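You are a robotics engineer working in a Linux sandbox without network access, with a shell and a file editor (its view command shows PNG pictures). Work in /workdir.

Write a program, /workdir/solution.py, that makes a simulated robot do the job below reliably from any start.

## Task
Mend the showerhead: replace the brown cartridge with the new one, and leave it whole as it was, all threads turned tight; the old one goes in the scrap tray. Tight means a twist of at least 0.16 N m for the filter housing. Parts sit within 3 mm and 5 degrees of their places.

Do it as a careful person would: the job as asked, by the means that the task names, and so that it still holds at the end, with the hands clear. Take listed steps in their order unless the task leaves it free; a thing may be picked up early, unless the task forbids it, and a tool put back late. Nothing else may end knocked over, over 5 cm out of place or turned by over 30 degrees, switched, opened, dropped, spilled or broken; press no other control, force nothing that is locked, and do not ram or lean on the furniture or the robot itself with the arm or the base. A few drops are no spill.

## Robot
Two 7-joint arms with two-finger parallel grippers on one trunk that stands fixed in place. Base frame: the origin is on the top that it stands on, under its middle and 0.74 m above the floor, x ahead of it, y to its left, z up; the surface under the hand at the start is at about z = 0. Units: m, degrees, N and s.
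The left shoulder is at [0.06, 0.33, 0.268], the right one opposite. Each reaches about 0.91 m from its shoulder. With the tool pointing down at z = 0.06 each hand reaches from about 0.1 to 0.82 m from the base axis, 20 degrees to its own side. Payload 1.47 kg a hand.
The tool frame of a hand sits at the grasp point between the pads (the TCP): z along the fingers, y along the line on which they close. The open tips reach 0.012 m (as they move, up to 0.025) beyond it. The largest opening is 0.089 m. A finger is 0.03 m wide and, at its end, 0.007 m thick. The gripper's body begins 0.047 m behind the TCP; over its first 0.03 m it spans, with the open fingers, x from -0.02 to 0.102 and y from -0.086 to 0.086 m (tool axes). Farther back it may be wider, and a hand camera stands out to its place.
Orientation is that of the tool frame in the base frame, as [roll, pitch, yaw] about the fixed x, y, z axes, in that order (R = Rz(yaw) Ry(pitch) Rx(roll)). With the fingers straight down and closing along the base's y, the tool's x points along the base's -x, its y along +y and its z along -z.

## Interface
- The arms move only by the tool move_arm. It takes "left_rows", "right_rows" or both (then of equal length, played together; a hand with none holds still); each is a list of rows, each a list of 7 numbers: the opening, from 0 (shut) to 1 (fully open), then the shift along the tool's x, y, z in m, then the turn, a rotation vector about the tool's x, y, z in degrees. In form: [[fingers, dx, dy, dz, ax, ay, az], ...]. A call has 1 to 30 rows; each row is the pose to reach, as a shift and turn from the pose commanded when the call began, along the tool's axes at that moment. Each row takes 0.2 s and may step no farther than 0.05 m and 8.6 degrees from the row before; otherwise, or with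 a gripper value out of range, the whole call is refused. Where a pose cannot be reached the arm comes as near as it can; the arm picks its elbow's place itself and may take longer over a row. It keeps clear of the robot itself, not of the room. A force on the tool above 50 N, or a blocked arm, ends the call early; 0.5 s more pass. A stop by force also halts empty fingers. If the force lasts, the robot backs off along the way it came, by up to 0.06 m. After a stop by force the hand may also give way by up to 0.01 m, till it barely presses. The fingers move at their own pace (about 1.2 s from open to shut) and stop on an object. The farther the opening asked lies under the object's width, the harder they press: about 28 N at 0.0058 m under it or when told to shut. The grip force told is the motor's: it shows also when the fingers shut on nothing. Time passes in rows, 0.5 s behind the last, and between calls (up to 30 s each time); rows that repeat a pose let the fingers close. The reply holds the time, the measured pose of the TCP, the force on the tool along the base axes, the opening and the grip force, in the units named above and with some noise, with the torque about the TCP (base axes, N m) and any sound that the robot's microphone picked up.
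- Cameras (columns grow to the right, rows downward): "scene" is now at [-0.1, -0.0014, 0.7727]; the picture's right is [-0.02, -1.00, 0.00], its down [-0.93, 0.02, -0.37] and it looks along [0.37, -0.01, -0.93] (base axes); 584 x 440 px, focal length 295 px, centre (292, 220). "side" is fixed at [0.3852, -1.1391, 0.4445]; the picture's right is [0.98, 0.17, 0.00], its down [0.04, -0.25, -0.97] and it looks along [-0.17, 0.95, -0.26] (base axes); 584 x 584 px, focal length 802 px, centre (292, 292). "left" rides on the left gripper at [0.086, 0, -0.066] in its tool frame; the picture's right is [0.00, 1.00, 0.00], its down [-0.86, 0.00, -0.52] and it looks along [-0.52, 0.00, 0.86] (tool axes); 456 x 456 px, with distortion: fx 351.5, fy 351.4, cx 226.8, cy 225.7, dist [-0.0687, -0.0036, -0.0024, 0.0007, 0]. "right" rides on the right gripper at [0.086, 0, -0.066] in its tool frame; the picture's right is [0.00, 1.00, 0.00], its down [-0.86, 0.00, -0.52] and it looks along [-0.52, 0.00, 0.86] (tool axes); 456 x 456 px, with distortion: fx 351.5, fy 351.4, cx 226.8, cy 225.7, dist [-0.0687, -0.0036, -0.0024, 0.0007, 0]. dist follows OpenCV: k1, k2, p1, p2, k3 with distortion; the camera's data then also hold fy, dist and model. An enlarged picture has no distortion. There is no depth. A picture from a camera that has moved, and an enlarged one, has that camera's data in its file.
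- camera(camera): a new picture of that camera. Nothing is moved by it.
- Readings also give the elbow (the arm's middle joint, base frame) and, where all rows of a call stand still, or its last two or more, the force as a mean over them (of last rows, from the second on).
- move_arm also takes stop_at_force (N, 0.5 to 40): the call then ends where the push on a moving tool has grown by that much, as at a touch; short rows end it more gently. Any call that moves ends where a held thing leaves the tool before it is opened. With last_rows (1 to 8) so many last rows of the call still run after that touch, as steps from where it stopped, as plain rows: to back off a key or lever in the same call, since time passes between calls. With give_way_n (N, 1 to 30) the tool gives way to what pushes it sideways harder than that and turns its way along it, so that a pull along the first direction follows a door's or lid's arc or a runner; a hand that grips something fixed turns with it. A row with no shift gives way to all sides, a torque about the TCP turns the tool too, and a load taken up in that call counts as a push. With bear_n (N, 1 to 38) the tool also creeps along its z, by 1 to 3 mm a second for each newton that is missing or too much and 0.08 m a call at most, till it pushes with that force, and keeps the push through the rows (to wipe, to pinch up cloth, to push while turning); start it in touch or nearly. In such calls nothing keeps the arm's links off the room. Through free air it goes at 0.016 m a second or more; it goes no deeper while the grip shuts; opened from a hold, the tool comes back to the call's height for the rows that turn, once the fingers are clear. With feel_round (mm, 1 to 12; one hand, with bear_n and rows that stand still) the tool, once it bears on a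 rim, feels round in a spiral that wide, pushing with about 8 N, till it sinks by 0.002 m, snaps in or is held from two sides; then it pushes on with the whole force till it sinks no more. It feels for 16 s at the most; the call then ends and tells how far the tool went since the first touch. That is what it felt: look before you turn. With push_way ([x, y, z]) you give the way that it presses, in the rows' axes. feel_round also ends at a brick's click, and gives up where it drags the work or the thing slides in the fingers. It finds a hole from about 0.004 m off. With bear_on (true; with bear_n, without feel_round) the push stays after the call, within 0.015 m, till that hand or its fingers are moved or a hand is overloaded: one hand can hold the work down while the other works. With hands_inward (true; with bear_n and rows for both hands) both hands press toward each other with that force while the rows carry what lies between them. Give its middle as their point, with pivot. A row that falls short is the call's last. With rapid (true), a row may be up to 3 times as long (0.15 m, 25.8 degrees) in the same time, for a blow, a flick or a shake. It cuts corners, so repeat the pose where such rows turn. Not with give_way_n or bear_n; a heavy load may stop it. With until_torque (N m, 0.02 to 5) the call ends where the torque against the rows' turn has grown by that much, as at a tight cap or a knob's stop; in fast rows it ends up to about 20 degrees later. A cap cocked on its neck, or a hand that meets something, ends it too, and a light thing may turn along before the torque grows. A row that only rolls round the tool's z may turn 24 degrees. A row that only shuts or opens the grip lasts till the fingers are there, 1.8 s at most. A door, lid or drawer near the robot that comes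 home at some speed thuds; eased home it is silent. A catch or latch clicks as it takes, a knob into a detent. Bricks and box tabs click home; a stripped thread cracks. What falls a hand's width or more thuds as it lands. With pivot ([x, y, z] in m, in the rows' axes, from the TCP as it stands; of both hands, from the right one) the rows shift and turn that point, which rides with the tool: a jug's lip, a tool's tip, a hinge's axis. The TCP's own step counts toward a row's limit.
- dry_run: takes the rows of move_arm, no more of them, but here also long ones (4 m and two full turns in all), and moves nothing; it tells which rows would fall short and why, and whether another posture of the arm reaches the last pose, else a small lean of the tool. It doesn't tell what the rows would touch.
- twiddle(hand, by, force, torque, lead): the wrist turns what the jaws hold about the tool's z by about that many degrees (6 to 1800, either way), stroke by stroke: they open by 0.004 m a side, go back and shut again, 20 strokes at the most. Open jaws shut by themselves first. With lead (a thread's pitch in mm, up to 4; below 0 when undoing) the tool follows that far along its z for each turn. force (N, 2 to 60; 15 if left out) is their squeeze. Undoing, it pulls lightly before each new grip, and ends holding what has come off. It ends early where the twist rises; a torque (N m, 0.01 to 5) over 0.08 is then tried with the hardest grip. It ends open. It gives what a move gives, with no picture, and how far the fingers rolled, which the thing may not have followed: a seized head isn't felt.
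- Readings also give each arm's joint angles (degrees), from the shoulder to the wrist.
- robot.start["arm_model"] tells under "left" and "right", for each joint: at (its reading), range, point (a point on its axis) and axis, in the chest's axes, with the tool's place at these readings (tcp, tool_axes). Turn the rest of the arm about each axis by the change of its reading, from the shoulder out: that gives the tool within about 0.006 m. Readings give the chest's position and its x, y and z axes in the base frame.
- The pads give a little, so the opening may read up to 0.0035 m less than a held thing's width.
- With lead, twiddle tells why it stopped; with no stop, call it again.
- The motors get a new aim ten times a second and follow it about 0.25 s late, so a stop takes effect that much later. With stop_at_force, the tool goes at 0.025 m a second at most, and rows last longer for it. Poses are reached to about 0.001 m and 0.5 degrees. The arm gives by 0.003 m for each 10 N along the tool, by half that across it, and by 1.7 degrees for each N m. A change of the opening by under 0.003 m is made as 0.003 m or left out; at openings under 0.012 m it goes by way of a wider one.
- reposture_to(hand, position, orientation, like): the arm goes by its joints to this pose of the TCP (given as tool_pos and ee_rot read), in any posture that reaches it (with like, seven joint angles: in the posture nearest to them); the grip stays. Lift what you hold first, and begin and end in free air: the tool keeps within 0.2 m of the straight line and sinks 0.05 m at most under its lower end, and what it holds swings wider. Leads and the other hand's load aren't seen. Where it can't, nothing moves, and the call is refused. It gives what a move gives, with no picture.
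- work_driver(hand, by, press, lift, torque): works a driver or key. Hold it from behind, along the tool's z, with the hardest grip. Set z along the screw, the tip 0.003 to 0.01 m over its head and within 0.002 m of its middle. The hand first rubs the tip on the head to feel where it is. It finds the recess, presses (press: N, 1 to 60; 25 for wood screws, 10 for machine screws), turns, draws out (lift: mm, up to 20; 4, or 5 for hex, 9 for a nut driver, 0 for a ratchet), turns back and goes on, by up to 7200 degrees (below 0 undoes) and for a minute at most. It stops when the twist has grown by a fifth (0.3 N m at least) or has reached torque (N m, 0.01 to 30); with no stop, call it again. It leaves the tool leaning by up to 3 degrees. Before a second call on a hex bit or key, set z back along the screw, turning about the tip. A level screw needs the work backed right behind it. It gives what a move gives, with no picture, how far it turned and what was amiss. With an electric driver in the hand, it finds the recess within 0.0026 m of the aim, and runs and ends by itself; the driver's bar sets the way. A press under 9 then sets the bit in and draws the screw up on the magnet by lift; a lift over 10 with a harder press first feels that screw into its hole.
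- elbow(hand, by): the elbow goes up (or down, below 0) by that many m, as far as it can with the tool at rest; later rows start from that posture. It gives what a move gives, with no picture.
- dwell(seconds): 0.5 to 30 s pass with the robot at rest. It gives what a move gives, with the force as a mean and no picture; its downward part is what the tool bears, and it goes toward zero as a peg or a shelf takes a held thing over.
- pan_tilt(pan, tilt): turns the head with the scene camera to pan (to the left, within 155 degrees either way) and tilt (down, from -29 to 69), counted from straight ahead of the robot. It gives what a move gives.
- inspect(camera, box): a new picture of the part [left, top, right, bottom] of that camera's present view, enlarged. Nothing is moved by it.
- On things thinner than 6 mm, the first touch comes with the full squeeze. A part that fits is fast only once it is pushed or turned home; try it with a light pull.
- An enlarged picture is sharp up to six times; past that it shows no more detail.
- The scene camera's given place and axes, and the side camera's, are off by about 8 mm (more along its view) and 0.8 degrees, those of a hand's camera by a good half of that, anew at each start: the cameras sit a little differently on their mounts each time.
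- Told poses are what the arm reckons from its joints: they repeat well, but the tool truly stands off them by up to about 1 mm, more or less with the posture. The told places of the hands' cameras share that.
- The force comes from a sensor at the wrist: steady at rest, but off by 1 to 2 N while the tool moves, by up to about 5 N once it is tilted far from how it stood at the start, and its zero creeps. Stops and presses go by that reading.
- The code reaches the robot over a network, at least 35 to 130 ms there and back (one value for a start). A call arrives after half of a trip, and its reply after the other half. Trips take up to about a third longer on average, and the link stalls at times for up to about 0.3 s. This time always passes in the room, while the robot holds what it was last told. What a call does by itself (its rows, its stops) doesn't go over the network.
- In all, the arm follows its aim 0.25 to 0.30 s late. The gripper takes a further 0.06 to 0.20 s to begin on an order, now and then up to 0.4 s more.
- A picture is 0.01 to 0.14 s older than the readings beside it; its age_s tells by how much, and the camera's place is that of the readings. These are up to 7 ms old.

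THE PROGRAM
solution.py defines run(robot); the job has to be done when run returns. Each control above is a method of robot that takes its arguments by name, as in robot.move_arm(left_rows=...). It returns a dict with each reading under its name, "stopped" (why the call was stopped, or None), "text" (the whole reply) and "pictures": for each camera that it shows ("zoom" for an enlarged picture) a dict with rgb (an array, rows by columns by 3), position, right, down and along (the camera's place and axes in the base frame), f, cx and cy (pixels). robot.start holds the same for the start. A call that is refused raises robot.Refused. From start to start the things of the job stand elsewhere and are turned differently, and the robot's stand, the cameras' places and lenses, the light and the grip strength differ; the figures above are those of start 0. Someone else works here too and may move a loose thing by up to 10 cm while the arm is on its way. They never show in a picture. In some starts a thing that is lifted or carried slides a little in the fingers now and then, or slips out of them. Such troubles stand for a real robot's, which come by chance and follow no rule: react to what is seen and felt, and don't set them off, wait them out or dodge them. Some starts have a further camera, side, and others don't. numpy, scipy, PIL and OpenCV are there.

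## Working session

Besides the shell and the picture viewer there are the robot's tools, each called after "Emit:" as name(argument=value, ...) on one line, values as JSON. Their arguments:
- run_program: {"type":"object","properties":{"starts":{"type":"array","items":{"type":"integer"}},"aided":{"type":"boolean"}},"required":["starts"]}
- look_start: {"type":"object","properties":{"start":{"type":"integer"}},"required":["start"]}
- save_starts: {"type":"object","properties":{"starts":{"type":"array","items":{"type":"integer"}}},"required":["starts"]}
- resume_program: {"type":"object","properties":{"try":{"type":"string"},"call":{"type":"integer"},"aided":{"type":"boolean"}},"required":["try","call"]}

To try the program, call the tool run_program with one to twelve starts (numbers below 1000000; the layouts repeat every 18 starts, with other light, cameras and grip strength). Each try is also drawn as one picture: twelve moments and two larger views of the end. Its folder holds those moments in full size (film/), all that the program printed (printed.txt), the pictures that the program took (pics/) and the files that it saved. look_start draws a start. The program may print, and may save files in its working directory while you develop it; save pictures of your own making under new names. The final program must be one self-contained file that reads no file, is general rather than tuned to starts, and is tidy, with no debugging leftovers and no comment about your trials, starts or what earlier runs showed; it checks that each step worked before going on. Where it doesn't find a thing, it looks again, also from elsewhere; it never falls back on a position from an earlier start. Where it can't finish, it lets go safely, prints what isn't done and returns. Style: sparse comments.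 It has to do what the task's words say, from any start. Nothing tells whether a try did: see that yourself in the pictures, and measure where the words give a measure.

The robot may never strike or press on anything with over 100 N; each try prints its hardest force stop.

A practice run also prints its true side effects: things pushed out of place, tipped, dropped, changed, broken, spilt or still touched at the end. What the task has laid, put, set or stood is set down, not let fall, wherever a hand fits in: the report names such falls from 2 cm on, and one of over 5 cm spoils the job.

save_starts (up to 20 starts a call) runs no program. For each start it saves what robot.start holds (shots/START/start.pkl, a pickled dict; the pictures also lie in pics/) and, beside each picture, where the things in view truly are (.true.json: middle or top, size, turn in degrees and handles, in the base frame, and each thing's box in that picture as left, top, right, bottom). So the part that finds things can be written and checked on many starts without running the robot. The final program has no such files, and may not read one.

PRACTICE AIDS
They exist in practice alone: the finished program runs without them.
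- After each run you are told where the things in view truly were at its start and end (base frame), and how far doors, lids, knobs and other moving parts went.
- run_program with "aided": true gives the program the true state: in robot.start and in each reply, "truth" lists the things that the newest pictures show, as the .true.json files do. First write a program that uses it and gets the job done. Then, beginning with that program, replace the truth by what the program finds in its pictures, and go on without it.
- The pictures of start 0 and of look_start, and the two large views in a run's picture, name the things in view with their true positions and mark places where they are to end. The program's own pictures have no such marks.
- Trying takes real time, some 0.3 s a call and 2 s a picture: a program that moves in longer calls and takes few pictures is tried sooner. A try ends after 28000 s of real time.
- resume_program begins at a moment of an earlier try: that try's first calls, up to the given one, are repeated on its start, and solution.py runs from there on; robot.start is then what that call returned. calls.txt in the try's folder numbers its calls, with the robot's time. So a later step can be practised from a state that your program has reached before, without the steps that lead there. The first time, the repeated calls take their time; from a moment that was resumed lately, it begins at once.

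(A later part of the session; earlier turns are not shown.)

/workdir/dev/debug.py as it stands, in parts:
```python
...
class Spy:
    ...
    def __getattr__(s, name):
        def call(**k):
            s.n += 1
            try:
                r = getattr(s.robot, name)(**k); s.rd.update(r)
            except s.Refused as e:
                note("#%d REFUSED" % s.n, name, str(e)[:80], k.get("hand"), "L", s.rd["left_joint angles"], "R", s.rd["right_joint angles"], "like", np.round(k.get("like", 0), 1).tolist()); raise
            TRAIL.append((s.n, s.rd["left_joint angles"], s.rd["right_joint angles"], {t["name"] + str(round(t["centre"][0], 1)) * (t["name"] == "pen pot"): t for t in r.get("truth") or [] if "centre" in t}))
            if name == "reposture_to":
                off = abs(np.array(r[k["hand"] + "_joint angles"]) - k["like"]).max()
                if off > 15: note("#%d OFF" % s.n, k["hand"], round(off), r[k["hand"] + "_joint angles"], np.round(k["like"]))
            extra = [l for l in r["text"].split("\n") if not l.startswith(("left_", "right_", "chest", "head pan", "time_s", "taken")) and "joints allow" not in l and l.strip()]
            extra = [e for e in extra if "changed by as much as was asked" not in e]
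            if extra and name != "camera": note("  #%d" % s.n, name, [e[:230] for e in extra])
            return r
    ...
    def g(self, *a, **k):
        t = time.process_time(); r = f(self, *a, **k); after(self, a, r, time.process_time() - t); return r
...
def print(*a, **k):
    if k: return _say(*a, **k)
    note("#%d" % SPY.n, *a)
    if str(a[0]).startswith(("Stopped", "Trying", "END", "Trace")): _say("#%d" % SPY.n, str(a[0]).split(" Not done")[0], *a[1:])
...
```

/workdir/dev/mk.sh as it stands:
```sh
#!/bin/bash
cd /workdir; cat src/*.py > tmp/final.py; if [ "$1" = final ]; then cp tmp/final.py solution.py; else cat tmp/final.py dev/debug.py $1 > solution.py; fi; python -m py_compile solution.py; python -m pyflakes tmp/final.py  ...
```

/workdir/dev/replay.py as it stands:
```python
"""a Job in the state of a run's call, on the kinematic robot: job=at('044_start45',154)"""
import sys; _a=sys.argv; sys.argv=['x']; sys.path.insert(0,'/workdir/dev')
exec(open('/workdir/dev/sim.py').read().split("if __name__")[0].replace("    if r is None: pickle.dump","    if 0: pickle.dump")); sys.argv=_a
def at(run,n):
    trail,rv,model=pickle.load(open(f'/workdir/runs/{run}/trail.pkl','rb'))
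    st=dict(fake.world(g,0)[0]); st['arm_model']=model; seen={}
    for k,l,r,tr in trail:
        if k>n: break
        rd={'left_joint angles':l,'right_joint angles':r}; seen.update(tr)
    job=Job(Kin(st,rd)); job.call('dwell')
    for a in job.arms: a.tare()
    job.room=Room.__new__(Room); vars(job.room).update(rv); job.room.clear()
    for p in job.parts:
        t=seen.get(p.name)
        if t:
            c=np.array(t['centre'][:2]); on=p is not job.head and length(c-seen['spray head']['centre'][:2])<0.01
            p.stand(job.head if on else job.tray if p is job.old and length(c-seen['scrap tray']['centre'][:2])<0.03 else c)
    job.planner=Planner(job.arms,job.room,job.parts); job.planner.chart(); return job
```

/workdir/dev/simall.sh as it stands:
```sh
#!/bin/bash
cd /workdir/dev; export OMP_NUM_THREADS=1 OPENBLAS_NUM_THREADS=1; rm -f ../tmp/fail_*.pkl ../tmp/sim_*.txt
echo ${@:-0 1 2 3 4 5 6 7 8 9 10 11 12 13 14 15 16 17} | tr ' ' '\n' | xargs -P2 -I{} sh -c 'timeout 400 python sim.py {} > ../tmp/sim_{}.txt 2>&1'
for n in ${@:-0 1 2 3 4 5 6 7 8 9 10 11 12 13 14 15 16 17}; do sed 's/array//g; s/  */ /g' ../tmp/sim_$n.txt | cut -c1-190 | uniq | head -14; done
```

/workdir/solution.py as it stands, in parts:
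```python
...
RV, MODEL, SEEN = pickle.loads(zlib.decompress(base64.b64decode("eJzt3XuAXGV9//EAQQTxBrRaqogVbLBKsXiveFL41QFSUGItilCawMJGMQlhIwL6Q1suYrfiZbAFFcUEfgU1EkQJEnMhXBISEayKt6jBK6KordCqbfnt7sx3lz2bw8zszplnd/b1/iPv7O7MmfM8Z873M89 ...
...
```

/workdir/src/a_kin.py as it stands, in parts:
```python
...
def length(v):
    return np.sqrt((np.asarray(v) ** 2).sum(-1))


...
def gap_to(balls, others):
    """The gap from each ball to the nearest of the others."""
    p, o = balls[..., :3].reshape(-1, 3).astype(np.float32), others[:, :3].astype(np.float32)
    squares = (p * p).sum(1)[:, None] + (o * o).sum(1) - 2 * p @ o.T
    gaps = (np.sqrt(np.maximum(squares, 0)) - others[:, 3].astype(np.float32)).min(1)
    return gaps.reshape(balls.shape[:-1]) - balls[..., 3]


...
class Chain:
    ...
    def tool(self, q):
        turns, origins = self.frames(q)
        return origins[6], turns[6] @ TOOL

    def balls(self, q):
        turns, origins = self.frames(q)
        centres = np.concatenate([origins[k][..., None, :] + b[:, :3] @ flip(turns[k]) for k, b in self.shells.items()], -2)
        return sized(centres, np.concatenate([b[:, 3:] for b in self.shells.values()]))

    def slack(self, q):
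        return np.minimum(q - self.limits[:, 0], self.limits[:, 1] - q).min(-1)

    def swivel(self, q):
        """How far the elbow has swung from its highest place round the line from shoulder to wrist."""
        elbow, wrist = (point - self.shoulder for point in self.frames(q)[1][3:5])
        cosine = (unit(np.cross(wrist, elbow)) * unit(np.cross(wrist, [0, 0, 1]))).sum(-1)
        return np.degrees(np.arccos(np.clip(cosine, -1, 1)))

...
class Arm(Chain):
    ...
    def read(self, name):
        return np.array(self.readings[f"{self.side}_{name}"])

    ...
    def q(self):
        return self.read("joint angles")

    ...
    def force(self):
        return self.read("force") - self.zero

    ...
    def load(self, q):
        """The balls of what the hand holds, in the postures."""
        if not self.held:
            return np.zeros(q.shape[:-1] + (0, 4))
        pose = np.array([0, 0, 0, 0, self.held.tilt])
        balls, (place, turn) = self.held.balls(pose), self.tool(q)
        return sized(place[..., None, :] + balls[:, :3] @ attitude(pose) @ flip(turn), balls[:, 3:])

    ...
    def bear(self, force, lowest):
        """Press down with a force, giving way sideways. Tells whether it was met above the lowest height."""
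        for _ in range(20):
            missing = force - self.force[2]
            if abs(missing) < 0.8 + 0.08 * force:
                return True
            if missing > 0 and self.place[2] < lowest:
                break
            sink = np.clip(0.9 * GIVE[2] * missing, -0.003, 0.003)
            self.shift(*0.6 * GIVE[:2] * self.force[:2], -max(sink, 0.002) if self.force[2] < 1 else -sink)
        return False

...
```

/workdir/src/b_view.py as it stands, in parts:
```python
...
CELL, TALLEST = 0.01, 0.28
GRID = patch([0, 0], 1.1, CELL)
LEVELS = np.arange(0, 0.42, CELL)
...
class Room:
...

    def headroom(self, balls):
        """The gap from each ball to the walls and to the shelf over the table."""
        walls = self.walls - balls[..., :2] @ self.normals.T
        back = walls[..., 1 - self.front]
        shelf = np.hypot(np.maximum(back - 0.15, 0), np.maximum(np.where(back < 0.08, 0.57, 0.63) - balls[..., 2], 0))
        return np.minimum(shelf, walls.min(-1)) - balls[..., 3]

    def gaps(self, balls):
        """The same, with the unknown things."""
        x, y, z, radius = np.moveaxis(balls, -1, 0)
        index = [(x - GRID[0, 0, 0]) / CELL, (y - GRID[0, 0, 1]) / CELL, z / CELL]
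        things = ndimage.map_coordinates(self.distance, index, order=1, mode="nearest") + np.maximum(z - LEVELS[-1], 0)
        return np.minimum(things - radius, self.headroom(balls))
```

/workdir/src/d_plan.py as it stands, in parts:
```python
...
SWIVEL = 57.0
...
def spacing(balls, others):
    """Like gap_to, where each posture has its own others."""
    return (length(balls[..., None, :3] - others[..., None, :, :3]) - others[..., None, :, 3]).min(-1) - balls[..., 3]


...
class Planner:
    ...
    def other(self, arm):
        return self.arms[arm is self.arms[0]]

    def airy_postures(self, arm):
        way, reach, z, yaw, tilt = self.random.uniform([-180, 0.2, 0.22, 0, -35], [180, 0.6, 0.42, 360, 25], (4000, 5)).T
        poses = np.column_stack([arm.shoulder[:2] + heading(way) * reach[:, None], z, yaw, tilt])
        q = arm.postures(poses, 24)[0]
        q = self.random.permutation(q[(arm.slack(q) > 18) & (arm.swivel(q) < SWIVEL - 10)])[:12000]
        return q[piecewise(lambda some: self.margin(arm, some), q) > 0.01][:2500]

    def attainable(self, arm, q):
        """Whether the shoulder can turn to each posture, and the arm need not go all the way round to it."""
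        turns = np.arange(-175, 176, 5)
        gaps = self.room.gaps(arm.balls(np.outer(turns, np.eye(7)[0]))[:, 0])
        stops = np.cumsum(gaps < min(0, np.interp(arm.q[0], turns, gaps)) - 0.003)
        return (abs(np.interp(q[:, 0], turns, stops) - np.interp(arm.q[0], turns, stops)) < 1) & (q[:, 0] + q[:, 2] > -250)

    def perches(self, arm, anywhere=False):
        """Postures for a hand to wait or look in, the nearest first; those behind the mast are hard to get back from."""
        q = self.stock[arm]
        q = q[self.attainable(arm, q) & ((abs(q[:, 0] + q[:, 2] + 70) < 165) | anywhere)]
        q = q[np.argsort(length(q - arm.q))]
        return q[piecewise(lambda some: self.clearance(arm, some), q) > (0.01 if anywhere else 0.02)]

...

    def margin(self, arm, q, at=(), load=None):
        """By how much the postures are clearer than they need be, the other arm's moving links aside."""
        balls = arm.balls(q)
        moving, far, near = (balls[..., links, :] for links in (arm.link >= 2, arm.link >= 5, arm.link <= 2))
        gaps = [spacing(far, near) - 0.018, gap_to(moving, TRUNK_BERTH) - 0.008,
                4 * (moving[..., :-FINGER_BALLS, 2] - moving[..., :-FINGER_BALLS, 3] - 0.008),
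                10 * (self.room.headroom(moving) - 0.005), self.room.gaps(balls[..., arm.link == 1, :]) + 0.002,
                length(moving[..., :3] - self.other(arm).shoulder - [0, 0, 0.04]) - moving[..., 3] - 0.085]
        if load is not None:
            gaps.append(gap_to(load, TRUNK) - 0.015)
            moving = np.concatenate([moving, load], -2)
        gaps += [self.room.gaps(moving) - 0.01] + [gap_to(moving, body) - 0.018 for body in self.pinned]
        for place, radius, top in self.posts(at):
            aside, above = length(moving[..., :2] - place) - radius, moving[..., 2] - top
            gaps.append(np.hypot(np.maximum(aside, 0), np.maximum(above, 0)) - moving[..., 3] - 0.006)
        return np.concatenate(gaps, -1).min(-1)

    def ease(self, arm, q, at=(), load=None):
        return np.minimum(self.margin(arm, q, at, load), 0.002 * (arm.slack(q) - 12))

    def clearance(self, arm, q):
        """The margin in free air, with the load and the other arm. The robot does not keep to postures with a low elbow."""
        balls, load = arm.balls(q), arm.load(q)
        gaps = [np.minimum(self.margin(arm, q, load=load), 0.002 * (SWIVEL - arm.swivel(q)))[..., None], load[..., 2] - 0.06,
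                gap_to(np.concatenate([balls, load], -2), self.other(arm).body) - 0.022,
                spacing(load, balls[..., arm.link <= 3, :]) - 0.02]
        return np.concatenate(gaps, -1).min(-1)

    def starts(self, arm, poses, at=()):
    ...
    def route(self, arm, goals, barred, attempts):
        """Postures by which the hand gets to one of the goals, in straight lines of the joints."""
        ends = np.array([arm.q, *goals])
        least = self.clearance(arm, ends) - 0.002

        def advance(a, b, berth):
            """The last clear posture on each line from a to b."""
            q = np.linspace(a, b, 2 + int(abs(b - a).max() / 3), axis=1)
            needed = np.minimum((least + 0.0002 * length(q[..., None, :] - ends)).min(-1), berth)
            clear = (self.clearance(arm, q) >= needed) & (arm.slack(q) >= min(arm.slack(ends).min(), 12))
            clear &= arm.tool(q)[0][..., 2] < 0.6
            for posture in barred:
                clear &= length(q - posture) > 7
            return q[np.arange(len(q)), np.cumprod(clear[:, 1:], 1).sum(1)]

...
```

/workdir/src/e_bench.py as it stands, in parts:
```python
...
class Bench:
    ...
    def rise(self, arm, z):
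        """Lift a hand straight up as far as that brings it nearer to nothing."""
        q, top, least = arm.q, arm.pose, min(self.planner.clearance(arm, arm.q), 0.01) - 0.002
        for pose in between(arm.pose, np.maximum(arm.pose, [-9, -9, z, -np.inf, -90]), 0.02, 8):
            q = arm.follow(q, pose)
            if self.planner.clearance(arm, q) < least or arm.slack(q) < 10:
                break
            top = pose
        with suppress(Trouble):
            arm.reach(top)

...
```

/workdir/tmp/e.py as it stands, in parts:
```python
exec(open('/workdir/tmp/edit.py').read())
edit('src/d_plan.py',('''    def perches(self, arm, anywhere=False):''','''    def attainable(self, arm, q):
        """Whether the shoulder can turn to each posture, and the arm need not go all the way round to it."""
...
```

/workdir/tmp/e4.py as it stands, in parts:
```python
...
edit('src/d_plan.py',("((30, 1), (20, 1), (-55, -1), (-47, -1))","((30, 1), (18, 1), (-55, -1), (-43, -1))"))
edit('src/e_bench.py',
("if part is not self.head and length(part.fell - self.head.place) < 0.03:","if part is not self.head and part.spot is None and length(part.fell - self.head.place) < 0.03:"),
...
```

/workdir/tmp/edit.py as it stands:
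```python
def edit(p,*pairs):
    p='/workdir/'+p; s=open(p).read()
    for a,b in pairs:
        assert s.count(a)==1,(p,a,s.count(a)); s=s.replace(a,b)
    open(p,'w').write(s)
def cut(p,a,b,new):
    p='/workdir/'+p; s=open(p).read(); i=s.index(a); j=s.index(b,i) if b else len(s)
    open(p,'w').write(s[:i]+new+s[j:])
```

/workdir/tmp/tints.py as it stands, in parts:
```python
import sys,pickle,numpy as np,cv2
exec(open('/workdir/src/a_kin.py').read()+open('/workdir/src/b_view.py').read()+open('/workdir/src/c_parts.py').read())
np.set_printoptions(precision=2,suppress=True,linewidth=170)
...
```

```bash
cd /workdir && python - <<'E'
exec(open('tmp/edit.py').read())
edit('src/a_kin.py',
('''        for _ in range(20):
            missing = force - self.force[2]
            if abs(missing) < 0.8 + 0.08 * force:
''','''        for tried in range(20):
            missing = force - self.force[2]
            if abs(missing) < 0.8 + 0.08 * force + 0.1 * tried * (self.force[2] > 1):
'''))
E
dev/mk.sh && grep -c "RV" solution.py; timeout 560 dev/simall.sh 5 11 3 0
```

```text
1806 tmp/final.py
0
== layout 5
 transfer new cartridge ('right', 'spray head', 'tilt', 0, 'swing', 'ease 0.004') 2.1s
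 bench None [0.049 0.172]
 transfer brown cartridge ('right', 'scrap tray', 'tilt', 15.0, 'swing', 'ease 0.003') 2.3s
 route left None 3.7s [-65. 51. 109. 150. -12. 85. 60.] [[113. -26. -95. 85. -18. 97. 60.]] 7
 route left 4 2.4s [-119. 32. 111. 119. -24. 84. 36.] [[-43. 49. 125. 146. -40. 72. -96.]] 1
 route left 5 2.1s [-44. 48. 125. 146. -40. 72. -96.] [[148. -39. -32. 153. 158. -64. -96.]] 1
 done 59s
== layout 11
 bench None [ 0.161 -0.027]
 done 23s
== layout 3
 bench None [ 0.109 -0.151]
 route right None 4.0s [137. -26. -76. 103. -57. 94. 108.] [[-123. 20. -93. 123. -4. 42. 60.]] 12
 done 28s
== layout 0
 bench None [ 0.208 -0.071]
 route left 4 1.7s [ 74. -18. -45. 117. -20. 74. -108.] [[ 76. 20. 27. 111. -43. 87. -36.]] 1
 transfer new cartridge ('left', ([ 0.1 , -0.17]), 'tilt', 30, 'swing', 'ease 0.015') 11.6s
 done 55s
```

Emit:
run_program(starts=[131,132,133,134,135,136,137,138,139,140,141,142], aided=true)

```text
start 131: the simulator could not run this start; take another

start 132: the program ran to its end; ended at 807 s after 532 calls; force stops 0; side effects: none; picture: runs/047_start132/film.png
truly, at the start (base frame, m): spray head middle [0.181, -0.111, 0.028], turned -30.0 degrees; new cartridge middle [0.183, -0.36, 0.027], turned -92.0 degrees; filter housing middle [0.181, -0.111, 0.088], turned -30.0 degrees; scrap tray top [0.125, 0.106, 0.004], turned -95.0 degrees; leaflet middle [0.471, -0.222, 0.133], turned -98.0 degrees; pen pot middle [0.365, 0.13, 0.05], turned -97.0 degrees; face tissues box middle [0.585, -0.73, 0.06], turned -81.0 degrees; scrap tray middle [0.125, 0.106, 0.011], turned -95.0 degrees
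truly, at the end (base frame, m): spray head middle [0.179, -0.109, 0.028], turned -17.0 degrees; new cartridge middle [0.179, -0.109, 0.051], turned -83.0 degrees; filter housing middle [0.179, -0.109, 0.088], turned 141.0 degrees; brown cartridge middle [0.126, 0.107, 0.031], turned 87.0 degrees; scrap tray top [0.125, 0.106, 0.004], turned -95.0 degrees; leaflet middle [0.471, -0.222, 0.133], turned -98.0 degrees; scrap tray middle [0.125, 0.106, 0.011], turned -95.0 degrees; pen pot middle [0.365, 0.13, 0.05], turned -97.0 degrees

start 133: the program ran to its end; ended at 775 s after 553 calls; force stops 0; side effects: none; picture: runs/047_start133/film.png
truly, at the start (base frame, m): spray head middle [0.128, 0.04, 0.028], turned 108.0 degrees; new cartridge middle [0.046, 0.152, 0.027], turned -88.0 degrees; filter housing middle [0.128, 0.04, 0.088], turned 108.0 degrees; scrap tray top [0.079, -0.189, 0.004], turned 87.0 degrees
truly, at the end (base frame, m): spray head middle [0.124, 0.04, 0.028], turned 132.0 degrees; new cartridge middle [0.124, 0.04, 0.051], turned -170.0 degrees; filter housing middle [0.124, 0.04, 0.088], turned -100.0 degrees; brown cartridge middle [0.079, -0.189, 0.031], turned -85.0 degrees; scrap tray top [0.079, -0.189, 0.004], turned 87.0 degrees; scrap tray middle [0.079, -0.189, 0.011], turned 87.0 degrees; leaflet middle [-0.184, 0.104, 0.133], turned 91.0 degrees; pen pot middle [-0.115, -0.18, 0.05], turned 83.0 degrees

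start 134: the program ran to its end; ended at 1621 s after 655 calls; force stops 1, the hardest at 52 N; side effects: none; picture: runs/047_start134/film.png
truly, at the start (base frame, m): spray head middle [0.113, 0.174, 0.028], turned -114.0 degrees; new cartridge middle [0.105, -0.004, 0.027], turned 172.0 degrees; filter housing middle [0.113, 0.174, 0.088], turned -114.0 degrees; scrap tray top [0.267, 0.385, 0.004], turned -138.0 degrees; leaflet middle [0.34, -0.036, 0.133], turned -130.0 degrees; pen pot middle [0.492, 0.258, 0.05], turned -142.0 degrees; scrap tray middle [0.267, 0.385, 0.011], turned -138.0 degrees
truly, at the end (base frame, m): spray head middle [0.098, 0.168, 0.028], turned -31.0 degrees; new cartridge middle [0.087, -0.002, 0.027], turned 171.0 degrees; vitamin cartridge middle [0.159, 0.071, 0.012], turned -105.0 degrees; strainer middle [0.159, 0.071, 0.026], turned -105.0 degrees; filter housing middle [-0.05, 0.22, 0.044], turned -40.0 degrees; brown cartridge middle [0.269, 0.386, 0.031], turned -115.0 degrees; scrap tray top [0.267, 0.385, 0.004], turned -138.0 degrees; leaflet middle [0.297, 0.013, 0.133], turned -124.0 degrees
#410 Trying again: no hand can get at the new cartridge.
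#457 Trying again: no hand can get at the new cartridge.
#490 Trying again: no hand can get at the new cartridge.
#518 Trying again: no hand can get at the new cartridge.
#552 Trying again: no hand can get at the new cartridge.
#586 Trying again: no hand can get at the new cartridge.
#616 Trying again: no hand can get at the new cartridge.
#649 Stopped: no hand can get at the new cartridge.

start 135: the program ran to its end; ended at 772 s after 504 calls; force stops 0; side effects: none; picture: runs/047_start135/film.png
truly, at the start (base frame, m): spray head middle [0.157, -0.002, 0.028], turned 125.0 degrees; new cartridge middle [0.073, 0.169, 0.027], turned 23.0 degrees; filter housing middle [0.157, -0.002, 0.088], turned 125.0 degrees; scrap tray top [0.034, -0.188, 0.004], turned 90.0 degrees
truly, at the end (base frame, m): spray head middle [0.155, -0.002, 0.028], turned 134.0 degrees; new cartridge middle [0.156, -0.002, 0.051], turned 77.0 degrees; filter housing middle [0.155, -0.002, 0.088], turned -84.0 degrees; brown cartridge middle [0.032, -0.19, 0.031], turned -16.0 degrees; scrap tray top [0.034, -0.188, 0.004], turned 90.0 degrees; scrap tray middle [0.034, -0.188, 0.011], turned 90.0 degrees; leaflet middle [-0.204, 0.083, 0.133], turned 86.0 degrees

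start 136: the program ran to its end; ended at 1091 s after 778 calls; force stops 0; side effects: none; picture: runs/047_start136/film.png
truly, at the start (base frame, m): spray head middle [0.187, 0.247, 0.028], turned -71.0 degrees; new cartridge middle [0.276, 0.002, 0.027], turned -178.0 degrees; filter housing middle [0.187, 0.247, 0.088], turned -71.0 degrees; scrap tray top [0.21, 0.478, 0.004], turned -102.0 degrees; leaflet middle [0.475, 0.18, 0.133], turned -82.0 degrees; pen pot middle [0.365, 0.53, 0.05], turned -97.0 degrees; scrap tray middle [0.21, 0.478, 0.011], turned -102.0 degrees
truly, at the end (base frame, m): spray head middle [0.187, 0.253, 0.028], turned -74.0 degrees; new cartridge middle [0.187, 0.252, 0.051], turned -68.0 degrees; filter housing middle [0.187, 0.253, 0.088], turned 57.0 degrees; brown cartridge middle [0.211, 0.477, 0.031], turned 36.0 degrees; scrap tray top [0.21, 0.478, 0.004], turned -102.0 degrees; pen pot middle [0.365, 0.53, 0.05], turned -97.0 degrees; scrap tray middle [0.21, 0.478, 0.011], turned -102.0 degrees; leaflet middle [0.475, 0.18, 0.133], turned -82.0 degrees; pen pot middle [0.585, 0.83, 0.05], turned -99.0 degrees
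#332 Trying again: the new cartridge slipped out of the fingers.

start 137: the program ran to its end; ended at 805 s after 537 calls; force stops 0; side effects: none; picture: runs/047_start137/film.png
truly, at the start (base frame, m): spray head middle [0.161, -0.027, 0.028], turned -90.0 degrees; new cartridge middle [0.182, -0.245, 0.027], turned -173.0 degrees; filter housing middle [0.161, -0.027, 0.088], turned -90.0 degrees; scrap tray top [0.227, 0.148, 0.004], turned -90.0 degrees; pen pot middle [0.365, 0.13, 0.05], turned -97.0 degrees; leaflet middle [0.473, -0.22, 0.133], turned -108.0 degrees; scrap tray middle [0.227, 0.148, 0.011], turned -90.0 degrees
truly, at the end (base frame, m): spray head middle [0.162, -0.028, 0.028], turned -85.0 degrees; new cartridge middle [0.162, -0.028, 0.051], turned 174.0 degrees; filter housing middle [0.162, -0.028, 0.088], turned 62.0 degrees; brown cartridge middle [0.228, 0.147, 0.031], turned -62.0 degrees; scrap tray top [0.227, 0.148, 0.004], turned -90.0 degrees; leaflet middle [0.473, -0.22, 0.133], turned -108.0 degrees; scrap tray middle [0.227, 0.148, 0.011], turned -90.0 degrees; pen pot middle [0.365, 0.13, 0.05], turned -97.0 degrees
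#239 Trying again: the two hands did not get to the brown cartridge.

start 138: the program ran to its end; ended at 853 s after 585 calls; force stops 0; side effects: none; picture: runs/047_start138/film.png
truly, at the start (base frame, m): spray head middle [0.123, 0.178, 0.028], turned -9.0 degrees; new cartridge middle [0.248, 0.201, 0.027], turned -72.0 degrees; filter housing middle [0.123, 0.178, 0.088], turned -9.0 degrees; scrap tray top [0.204, 0.461, 0.004], turned -130.0 degrees; leaflet middle [0.439, 0.206, 0.133], turned -97.0 degrees; pen pot middle [0.365, 0.53, 0.05], turned -97.0 degrees; scrap tray middle [0.204, 0.461, 0.011], turned -130.0 degrees; face tissues box middle [0.585, -0.33, 0.06], turned -81.0 degrees
truly, at the end (base frame, m): spray head middle [0.124, 0.178, 0.028], turned -27.0 degrees; new cartridge middle [0.124, 0.178, 0.051], turned -89.0 degrees; vitamin cartridge middle [0.124, 0.179, 0.084], turned 20.0 degrees; strainer middle [0.124, 0.179, 0.098], turned 19.0 degrees; filter housing middle [0.124, 0.178, 0.088], turned 66.0 degrees; brown cartridge middle [0.204, 0.46, 0.031], turned 13.0 degrees; scrap tray top [0.204, 0.461, 0.004], turned -130.0 degrees; leaflet middle [0.439, 0.206, 0.133], turned -97.0 degrees; scrap tray middle [0.204, 0.461, 0.011], turned -130.0 degrees

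start 139: the program ran to its end; ended at 1079 s after 686 calls; force stops 0; side effects: none; picture: runs/047_start139/film.png
truly, at the start (base frame, m): spray head middle [0.195, -0.346, 0.028], turned -107.0 degrees; new cartridge middle [0.2, -0.459, 0.027], turned -6.0 degrees; filter housing middle [0.195, -0.346, 0.088], turned -107.0 degrees; scrap tray top [0.136, -0.121, 0.004], turned 12.0 degrees; pen pot middle [0.365, 0.03, 0.05], turned -97.0 degrees; leaflet middle [0.459, -0.3, 0.133], turned -107.0 degrees; scrap tray middle [0.136, -0.121, 0.011], turned 12.0 degrees
truly, at the end (base frame, m): spray head middle [0.195, -0.348, 0.028], turned 149.0 degrees; new cartridge middle [0.195, -0.348, 0.051], turned 119.0 degrees; filter housing middle [0.195, -0.348, 0.088], turned -40.0 degrees; brown cartridge middle [0.137, -0.125, 0.031], turned 127.0 degrees; scrap tray top [0.136, -0.121, 0.004], turned 12.0 degrees; leaflet middle [0.459, -0.3, 0.133], turned -107.0 degrees; scrap tray middle [0.136, -0.121, 0.011], turned 12.0 degrees; face tissues box middle [0.585, -0.83, 0.06], turned -81.0 degrees; pen pot middle [0.365, 0.03, 0.05], turned -97.0 degrees
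#184 Trying again: the filter housing slipped out of the fingers.

start 140: the program ran to its end; ended at 863 s after 590 calls; force stops 0; side effects: none; picture: runs/047_start140/film.png
truly, at the start (base frame, m): spray head middle [0.207, 0.291, 0.028], turned -72.0 degrees; new cartridge middle [0.241, 0.042, 0.027], turned 40.0 degrees; filter housing middle [0.207, 0.291, 0.088], turned -72.0 degrees; scrap tray top [0.109, 0.541, 0.004], turned -84.0 degrees; leaflet middle [0.434, 0.245, 0.133], turned -89.0 degrees; scrap tray middle [0.109, 0.541, 0.011], turned -84.0 degrees; pen pot middle [0.365, 0.53, 0.05], turned -97.0 degrees; face tissues box middle [0.585, -0.33, 0.06], turned -81.0 degrees
truly, at the end (base frame, m): spray head middle [0.206, 0.289, 0.028], turned -66.0 degrees; new cartridge middle [0.207, 0.289, 0.051], turned 31.0 degrees; filter housing middle [0.206, 0.289, 0.088], turned 178.0 degrees; brown cartridge middle [0.108, 0.543, 0.031], turned -153.0 degrees; scrap tray top [0.109, 0.541, 0.004], turned -84.0 degrees; leaflet middle [0.434, 0.245, 0.133], turned -89.0 degrees; pen pot middle [0.365, 0.53, 0.05], turned -97.0 degrees; scrap tray middle [0.109, 0.541, 0.011], turned -84.0 degrees

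start 141: the program ran to its end; ended at 885 s after 611 calls; force stops 0; side effects: none; picture: runs/047_start141/film.png
truly, at the start (base frame, m): spray head middle [0.169, 0.213, 0.028], turned -11.0 degrees; new cartridge middle [0.177, -0.042, 0.027], turned 136.0 degrees; filter housing middle [0.169, 0.213, 0.088], turned -11.0 degrees; scrap tray top [0.103, 0.554, 0.004], turned -59.0 degrees; pen pot middle [0.365, 0.53, 0.05], turned -97.0 degrees; leaflet middle [0.398, 0.243, 0.133], turned -80.0 degrees; scrap tray middle [0.103, 0.554, 0.011], turned -59.0 degrees
truly, at the end (base frame, m): spray head middle [0.172, 0.214, 0.028], turned -49.0 degrees; new cartridge middle [0.172, 0.214, 0.051], turned 173.0 degrees; filter housing middle [0.172, 0.214, 0.088], turned 12.0 degrees; brown cartridge middle [0.103, 0.553, 0.031], turned 58.0 degrees; scrap tray top [0.103, 0.555, 0.004], turned -59.0 degrees; leaflet middle [0.398, 0.243, 0.133], turned -80.0 degrees; pen pot middle [0.365, 0.53, 0.05], turned -97.0 degrees; scrap tray middle [0.103, 0.555, 0.011], turned -59.0 degrees

start 142: the program ran to its end; ended at 826 s after 545 calls; force stops 0; side effects: none; picture: runs/047_start142/film.png
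truly, at the start (base frame, m): spray head middle [0.214, 0.213, 0.028], turned -123.0 degrees; new cartridge middle [0.158, -0.033, 0.027], turned -68.0 degrees; filter housing middle [0.214, 0.213, 0.088], turned -123.0 degrees; scrap tray top [0.181, 0.484, 0.004], turned -65.0 degrees; leaflet middle [0.461, 0.244, 0.133], turned -91.0 degrees; pen pot middle [0.365, 0.53, 0.05], turned -97.0 degrees; scrap tray middle [0.181, 0.484, 0.011], turned -65.0 degrees; face tissues box middle [0.585, -0.33, 0.06], turned -81.0 degrees
truly, at the end (base frame, m): spray head middle [0.215, 0.214, 0.028], turned -103.0 degrees; new cartridge middle [0.215, 0.214, 0.051], turned -21.0 degrees; filter housing middle [0.215, 0.214, 0.088], turned 32.0 degrees; scrap tray top [0.181, 0.484, 0.004], turned -65.0 degrees; pen pot middle [0.585, 0.83, 0.05], turned -99.0 degrees; leaflet middle [0.461, 0.244, 0.133], turned -91.0 degrees; pen pot middle [0.365, 0.53, 0.05], turned -97.0 degrees; scrap tray middle [0.181, 0.484, 0.011], turned -65.0 degrees
```

```bash
cd /workdir && grep -v "held\|route\|twist" runs/047_start134/log.txt | cut -c1-230 | awk '!/transfer new cartridge None/' | head -70; grep "brown" runs/047_start142/log.txt | tail -2
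```

```text
#38 locate spray head left [0.1152 0.1758] err [2.2 1.8] z 0.458 0
#38 locate scrap tray left [0.269 0.385] err [2. 0.] z 0.458 None
#38 locate new cartridge left [ 0.1048 -0.0034] err [-0.2  0.6] z 0.458 0
#38 transfer new cartridge ('right', array([-0.02, -0.17]), 'tilt', 30, 'swing', 'ease 0.005', array([51., 51., 51.]), array([0.19 , 0.045, 0.19 ])) 21.1s
#38 bench None [0.1152 0.1758] 49.3s
  #45 reposture_to ['stops so far: 1, the hardest at 52 N', 'stopped (right hand): the force on the tool passed its limit at 52 N (the readings are from after the stop); the commanded pose is now the measured one']
  #46 reposture_to ['stops so far: 1, the hardest at 52 N']
  #47 reposture_to ['stops so far: 1, the hardest at 52 N']
  #48 reposture_to ['stops so far: 1, the hardest at 52 N']
  #49 move_arm ['stops so far: 1, the hardest at 52 N']
#49 begin right [  0.115    0.1754   0.1901 228.1002   0.1   ] dq 1.0 ease 0.015 40
#50 locate spray head right [0.103  0.1768] err [ 1.  -0.2] z 0.259 0
  #51 move_arm ['stops so far: 1, the hardest at 52 N']
  #52 move_arm ['stops so far: 1, the hardest at 52 N']
  #53 move_arm ['stops so far: 1, the hardest at 52 N']
#54 locate spray head right [0.1026 0.1766] err [ 0.6 -0.4] z 0.229 0
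  #55 move_arm ['stops so far: 1, the hardest at 52 N']
  #56 move_arm ['stops so far: 1, the hardest at 52 N']
  #57 move_arm ['stops so far: 1, the hardest at 52 N']
  #58 move_arm ['stops so far: 1, the hardest at 52 N']
  #59 move_arm ['stops so far: 1, the hardest at 52 N']
  #60 move_arm ['stops so far: 1, the hardest at 52 N']
  #61 move_arm ['stops so far: 1, the hardest at 52 N']
  #62 move_arm ['stops so far: 1, the hardest at 52 N']
  #63 move_arm ['stops so far: 1, the hardest at 52 N']
  #64 move_arm ['stops so far: 1, the hardest at 52 N']
  #65 move_arm ['stops so far: 1, the hardest at 52 N']
  #66 move_arm ['stops so far: 1, the hardest at 52 N']
  #67 move_arm ['stops so far: 1, the hardest at 52 N']
  #68 move_arm ['stops so far: 1, the hardest at 52 N']
  #69 move_arm ['stops so far: 1, the hardest at 52 N']
  #70 move_arm ['stops so far: 1, the hardest at 52 N']
#70 land right None z 0.0840 d 0.8 [ 1.9 -7.7 19.5]
  #71 move_arm ['stops so far: 1, the hardest at 52 N']
  #72 move_arm ['stops so far: 1, the hardest at 52 N']
  #73 move_arm ['stops so far: 1, the hardest at 52 N']
  #74 move_arm ['stops so far: 1, the hardest at 52 N']
  #75 move_arm ['stops so far: 1, the hardest at 52 N']
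  #76 move_arm ['stops so far: 1, the hardest at 52 N']
  #77 move_arm ['stops so far: 1, the hardest at 52 N']
  #78 move_arm ['stops so far: 1, the hardest at 52 N']
  #79 move_arm ['stops so far: 1, the hardest at 52 N']
  #80 move_arm ['stops so far: 1, the hardest at 52 N']
  #81 move_arm ['stops so far: 1, the hardest at 52 N']
  #82 move_arm ['stops so far: 1, the hardest at 52 N']
  #83 move_arm ['stops so far: 1, the hardest at 52 N']
  #84 move_arm ['stops so far: 1, the hardest at 52 N']
  #85 move_arm ['stops so far: 1, the hardest at 52 N']
  #86 move_arm ['stops so far: 1, the hardest at 52 N']
  #87 move_arm ['stops so far: 1, the hardest at 52 N']
  #88 move_arm ['stops so far: 1, the hardest at 52 N']
  #89 move_arm ['stops so far: 1, the hardest at 52 N']
  #90 move_arm ['stops so far: 1, the hardest at 52 N']
  #91 move_arm ['stops so far: 1, the hardest at 52 N']
  #92 move_arm ['stops so far: 1, the hardest at 52 N']
  #93 move_arm ['stops so far: 1, the hardest at 52 N']
  #94 move_arm ['stops so far: 1, the hardest at 52 N']
  #95 move_arm ['stops so far: 1, the hardest at 52 N']
  #96 move_arm ['stops so far: 1, the hardest at 52 N']
  #97 move_arm ['stops so far: 1, the hardest at 52 N']
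  #98 move_arm ['stops so far: 1, the hardest at 52 N']
  #99 move_arm ['stops so far: 1, the hardest at 52 N']
  #100 move_arm ['stops so far: 1, the hardest at 52 N']
  #101 move_arm ['stops so far: 1, the hardest at 52 N']
  #102 move_arm ['stops so far: 1, the hardest at 52 N']
  #103 move_arm ['stops so far: 1, the hardest at 52 N']
  #104 move_arm ['stops so far: 1, the hardest at 52 N']
  #105 move_arm ['stops so far: 1, the hardest at 52 N']
  #106 move_arm ['stops so far: 1, the hardest at 52 N']
  #107 move_arm ['stops so far: 1, the hardest at 52 N']
#268 land left brown cartridge z 0.0474 d 0.4 [ 0.  -0.1  3.9]
#273 locate brown cartridge left [0.1816 0.4808] err [ 0.6 -0.2] z 0.233 0
```

View /workdir/runs/047_start134/film.png

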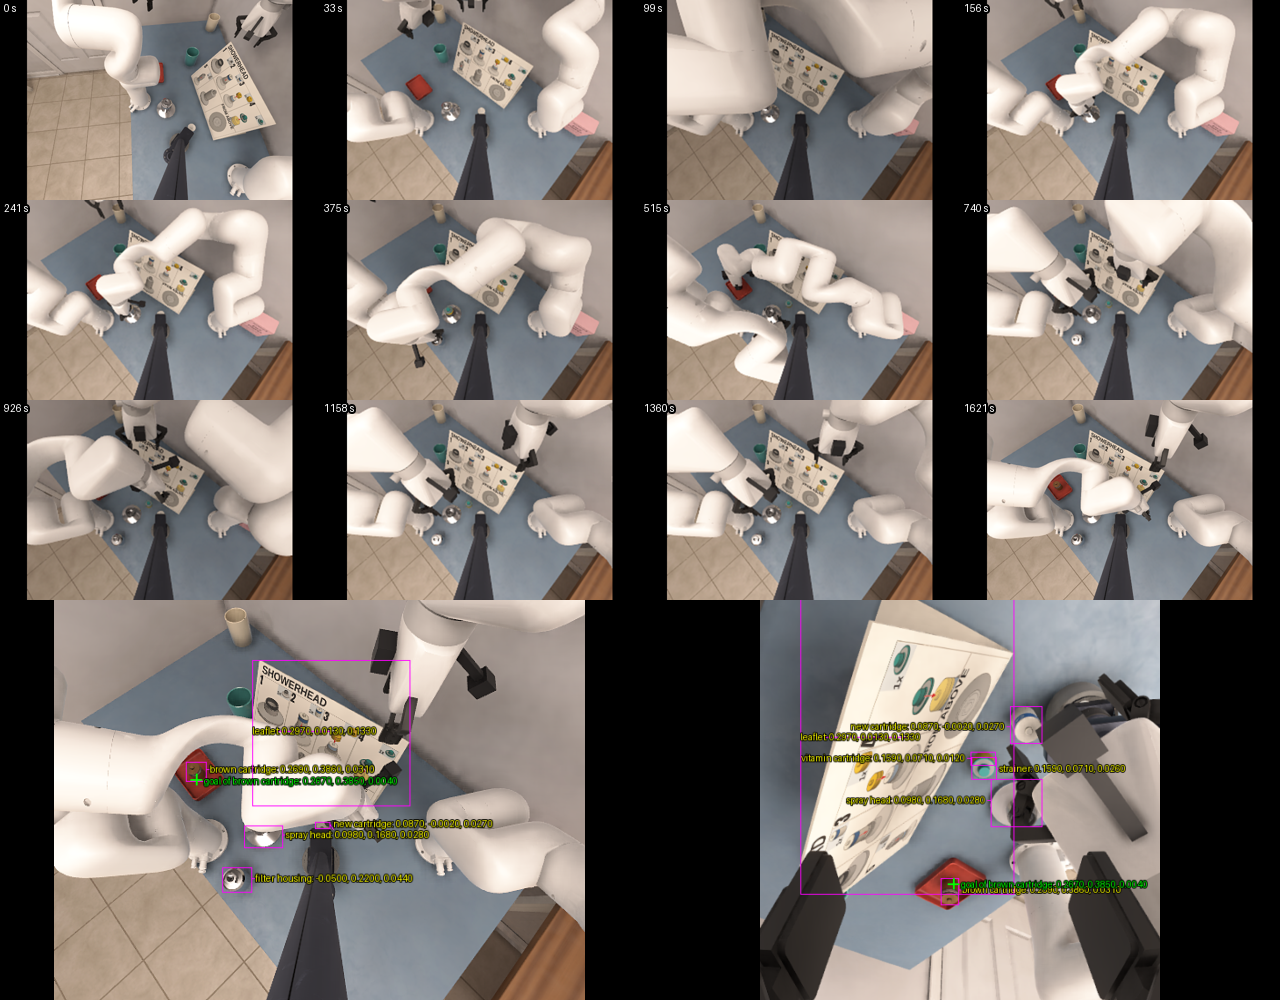

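```bash
cd /workdir/dev && cat > ../tmp/r1.py <<'E'
exec(open('/workdir/dev/replay.py').read())
job=at('047_start134',38)
tr,_,model=pickle.load(open('/workdir/runs/047_start134/trail.pkl','rb'))
L,R=job.arms
for k,l,r,t in tr:
    if 34<k<52:
        l,r=np.array(l),np.array(r); b=R.balls(r); g=job.room.gaps(b); i=g.argmin()
        print(k,L.tool(l)[0].round(2),r.round(),R.tool(r)[0].round(3),'gap',g.min().round(3),R.link[i],b[i].round(2),[(n[:7],t[n]['centre'][:2],t[n]['yaw']) for n in ('leaflet','spray head','new cartridge') if n in t])
E
python ../tmp/r1.py; sed -n 38,52p ../runs/047_start134/calls.txt; grep -n "route" ../runs/047_start134/log.txt | sed -n 7,12p;  cat ../runs/047_start134/printed.txt | head
```

```text
35 [0.45 0.31 0.38] [  36.   27.    2.   65.   -1.   88. -142.] [0.534 0.038 0.325] gap -0.045 3 [ 0.33 -0.22  0.58  0.04] [('leaflet', [0.34, -0.036], -130.0), ('spray h', [0.113, 0.174], -114.0), ('new car', [0.105, -0.004], 172.0)]
36 [0.49 0.44 0.41] [  36.   27.    2.   65.   -1.   88. -142.] [0.534 0.038 0.325] gap -0.045 3 [ 0.33 -0.22  0.58  0.04] [('leaflet', [0.34, -0.036], -130.0), ('spray h', [0.113, 0.174], -114.0), ('new car', [0.105, -0.004], 172.0)]
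37 [0.5  0.54 0.42] [  36.   27.    2.   65.   -1.   88. -142.] [0.534 0.038 0.325] gap -0.045 3 [ 0.33 -0.22  0.58  0.04] [('leaflet', [0.34, -0.036], -130.0), ('spray h', [0.113, 0.174], -114.0), ('new car', [0.105, -0.004], 172.0)]
38 [0.5  0.54 0.42] [  36.   27.    2.   65.   -1.   88. -142.] [0.534 0.038 0.325] gap -0.045 3 [ 0.33 -0.22  0.58  0.04] [('leaflet', [0.34, -0.036], -130.0), ('spray h', [0.113, 0.174], -114.0), ('new car', [0.105, -0.004], 172.0)]
39 [0.5  0.54 0.42] [  36.   27.    2.   65.   -1.   88. -142.] [0.534 0.038 0.325] gap -0.045 3 [ 0.33 -0.22  0.58  0.04] [('leaflet', [0.34, -0.036], -130.0), ('spray h', [0.113, 0.174], -114.0), ('new car', [0.105, -0.004], 172.0)]
40 [0.49 0.44 0.48] [  36.   27.    2.   65.   -1.   88. -142.] [0.534 0.038 0.326] gap -0.045 3 [ 0.33 -0.22  0.58  0.04] [('leaflet', [0.34, -0.036], -130.0), ('spray h', [0.113, 0.174], -114.0), ('new car', [0.105, -0.004], 172.0)]
41 [0.48 0.38 0.49] [  36.   27.    2.   65.   -1.   88. -142.] [0.534 0.038 0.326] gap -0.045 3 [ 0.33 -0.22  0.58  0.04] [('leaflet', [0.34, -0.036], -130.0), ('spray h', [0.113, 0.174], -114.0), ('new car', [0.105, -0.004], 172.0)]
42 [0.49 0.33 0.44] [  36.   27.    2.   65.   -1.   88. -142.] [0.534 0.038 0.326] gap -0.045 3 [ 0.33 -0.22  0.58  0.04] [('leaflet', [0.34, -0.036], -130.0), ('spray h', [0.113, 0.174], -114.0), ('new car', [0.105, -0.004], 172.0)]
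43 [0.5  0.23 0.34] [  36.   27.    2.   65.   -1.   88. -142.] [0.534 0.038 0.325] gap -0.045 3 [ 0.33 -0.22  0.58  0.04] [('leaflet', [0.34, -0.036], -130.0), ('spray h', [0.113, 0.174], -114.0), ('new car', [0.105, -0.004], 172.0)]
44 [0.5  0.23 0.34] [  30.   29.   28.   80.  -12.   81. -134.] [0.427 0.111 0.231] gap -0.001 6 [0.42 0.15 0.22 0.01] [('leaflet', [0.312, -0.008], -121.0), ('spray h', [0.113, 0.174], -114.0), ('new car', [0.105, -0.004], 172.0)]
45 [0.5  0.23 0.34] [  23.   29.   53.   92.  -23.   76. -128.] [0.296 0.168 0.219] gap 0.014 6 [0.33 0.11 0.28 0.01] [('leaflet', [0.216, 0.024], -106.0), ('spray h', [0.102, 0.177], -116.0), ('new car', [0.087, -0.002], 171.0)]
46 [0.5  0.23 0.34] [  29.   29.   29.   80.  -13.   82. -134.] [0.428 0.111 0.232] gap -0.001 6 [0.42 0.15 0.22 0.01] [('leaflet', [0.295, 0.012], -126.0), ('spray h', [0.102, 0.177], -116.0), ('new car', [0.087, -0.002], 171.0)]
47 [0.5  0.23 0.34] [  51.    3.   52.   87.  -35.   82. -124.] [0.085 0.207 0.451] gap 0.031 3 [ 0.13 -0.22  0.58  0.04] [('leaflet', [0.297, 0.013], -124.0), ('spray h', [0.102, 0.177], -116.0), ('new car', [0.087, -0.002], 171.0)]
48 [0.5  0.23 0.34] [  17.   32.   78.  110.  -34.   67. -120.] [0.114 0.176 0.19 ] gap 0.056 2 [ 0.27 -0.23  0.47  0.05] [('leaflet', [0.297, 0.013], -124.0), ('spray h', [0.102, 0.177], -116.0), ('new car', [0.087, -0.002], 171.0)]
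49 [0.5  0.23 0.34] [  16.   31.   78.  110.  -34.   67. -120.] [0.116 0.175 0.19 ] gap 0.055 2 [ 0.27 -0.23  0.47  0.05] [('leaflet', [0.297, 0.013], -124.0), ('spray h', [0.102, 0.177], -116.0), ('new car', [0.087, -0.002], 171.0)]
50 [0.5  0.23 0.34] [  16.   31.   78.  110.  -34.   67. -120.] [0.116 0.175 0.19 ] gap 0.055 2 [ 0.27 -0.23  0.47  0.05] [('leaflet', [0.297, 0.013], -124.0), ('spray h', [0.102, 0.177], -116.0), ('new car', [0.087, -0.002], 171.0)]
51 [0.5  0.23 0.34] [  20.   33.   74.  112.  -36.   64. -118.] [0.103 0.176 0.159] gap 0.062 2 [ 0.27 -0.22  0.46  0.05] [('leaflet', [0.297, 0.013], -124.0), ('spray h', [0.102, 0.177], -116.0), ('new car', [0.087, -0.002], 171.0)]
38 55.0 s camera
39 86.0 s move_arm
40 87.5 s reposture_to
41 89.0 s reposture_to
42 90.5 s reposture_to
43 91.8 s reposture_to
44 93.9 s reposture_to
45 95.5 s reposture_to
46 96.8 s reposture_to
47 99.0 s reposture_to
48 101.3 s reposture_to
49 102.0 s move_arm
50 102.1 s camera
51 104.1 s move_arm
52 104.9 s move_arm
7:#35 route left 2 0.0s
13:#39 route left 2 0.0s
14:#43 route right 2 0.0s
17:#46 route right 3 0.2s
203:#224 route left 2 0.0s
220:#238 route left 2 0.0s
#410 Trying again: no hand can get at the new cartridge.
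#457 Trying again: no hand can get at the new cartridge.
#490 Trying again: no hand can get at the new cartridge.
#518 Trying again: no hand can get at the new cartridge.
#552 Trying again: no hand can get at the new cartridge.
#586 Trying again: no hand can get at the new cartridge.
#616 Trying again: no hand can get at the new cartridge.
#649 Stopped: no hand can get at the new cartridge.
```

```bash
cd /workdir && python - <<'E'
exec(open('tmp/edit.py').read())
cut('src/b_view.py','    def headroom(self, balls):',None,'''    def gaps(self, balls):
        """The gaps from the balls to the unknown things, to the walls and to the shelf over the table."""
        x, y, z, radius = np.moveaxis(balls, -1, 0)
        index = [(x - GRID[0, 0, 0]) / CELL, (y - GRID[0, 0, 1]) / CELL, z / CELL]
        things = ndimage.map_coordinates(self.distance, index, order=1, mode="nearest") + np.maximum(z - LEVELS[-1], 0)
        walls = self.walls - balls[..., :2] @ self.normals.T
        back = walls[..., 1 - self.front]
        outside = np.stack([back - 0.15, np.where(back < 0.08, 0.57, 0.63) - z], -1)
        shelf = length(np.maximum(outside, 0)) + np.minimum(outside.max(-1), 0)
        return np.concatenate([gap - radius for gap in (things, walls.min(-1), shelf)], -1)
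''')
edit('src/d_plan.py',
('''                10 * (self.room.headroom(moving) - 0.005), self.room.gaps(''','''                self.room.gaps('''),
('''    def margin(self, arm, q, at=(), load=None):
        """By how much the postures are clearer than they need be, the other arm's moving links aside."""''',
'''    def margins(self, arm, q, at=(), load=None):
        """By how much each piece of the arm is clearer of each thing than it need be, the other arm's moving links aside."""'''),
('''        return np.concatenate(gaps, -1).min(-1)

    def ease(self, arm, q, at=(), load=None):
        return np.minimum(self.margin(arm, q, at, load), 0.002 * (arm.slack(q) - 12))

    def clearance(self, arm, q):
        """The margin in free air, with the load and the other arm. The robot does not keep to postures with a low elbow."""
        balls, load = arm.balls(q), arm.load(q)
        gaps = [np.minimum(self.margin(arm, q, load=load), 0.002 * (SWIVEL - arm.swivel(q)))[..., None], load[..., 2] - 0.06,
                gap_to(np.concatenate([balls, load], -2), self.other(arm).body) - 0.022,
                spacing(load, balls[..., arm.link <= 3, :]) - 0.02]
        return np.concatenate(gaps, -1).min(-1)
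''','''        return np.concatenate(gaps, -1)

    def ease(self, arm, q, at=(), load=None):
        return np.minimum(self.margins(arm, q, at, load).min(-1), 0.002 * (arm.slack(q) - 12))

    def clearances(self, arm, q):
        """The margins in free air, with the load and the other arm. The robot does not keep to postures with a low elbow."""
        balls, load = arm.balls(q), arm.load(q)
        return np.concatenate([self.margins(arm, q, load=load), 0.002 * (SWIVEL - arm.swivel(q))[..., None], load[..., 2] - 0.06,
                               gap_to(np.concatenate([balls, load], -2), self.other(arm).body) - 0.022,
                               spacing(load, balls[..., arm.link <= 3, :]) - 0.02], -1)
'''),
('self.margin(arm, some), q) > 0.01]','self.margins(arm, some).min(-1), q) > 0.01]'),
('self.clearance(arm, some), q) >','self.clearances(arm, some).min(-1), q) >'),
('[:, 0])\n        stops','[:, :1]).min(-1)\n        stops'),
('''        least = self.clearance(arm, ends) - 0.002

''','''        gaps = self.clearances(arm, ends)
        least = np.maximum(gaps.min(-1), 0) - 0.002

'''),
('''            needed = np.minimum((least + 0.0002 * length(q[..., None, :] - ends)).min(-1), berth)
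            clear = (self.clearance(arm, q) >= needed) & (arm.slack''','''            away = length(q[..., None, :] - ends)
            needed = np.minimum((least + 0.0002 * away).min(-1, keepdims=True), berth)
            for end in np.flatnonzero(gaps.min(-1) < 0):
                # A piece that is too near something at an end may stay that near for a short way.
                grace = (gaps[end] < 0) * np.clip(2 - away[..., end, None] / 40, 0, 1)
                needed = needed + grace * (gaps[end] - 0.002 - needed)
            clear = (self.clearances(arm, q) >= needed).all(-1) & (arm.slack'''))
edit('src/e_bench.py',
('min(self.planner.clearance(arm, arm.q), 0.01) - 0.002','np.minimum(self.planner.clearances(arm, arm.q), 0.01) - 0.002'),
('if self.planner.clearance(arm, q) < least or','if (self.planner.clearances(arm, q) < least).any() or'))
edit('dev/debug.py',('if "changed by as much as was asked" not in e]','if "changed by as much as was asked" not in e and not e.startswith(("stops so far", "hardest press"))]'))
E
grep -n "clearance(\|margin(\|room.gaps" src/*.py dev/sim*.py; dev/mk.sh; (dev/simall.sh > tmp/all.txt 2>&1 &) ; sleep 570; cat tmp/all.txt
```

```text
src/d_plan.py:128:        gaps = self.room.gaps(arm.balls(np.outer(turns, np.eye(7)[0]))[:, :1]).min(-1)
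src/d_plan.py:155:                self.room.gaps(balls[..., arm.link == 1, :]) + 0.002,
src/d_plan.py:160:        gaps += [self.room.gaps(moving) - 0.01] + [gap_to(moving, body) - 0.018 for body in self.pinned]
1808 tmp/final.py
```

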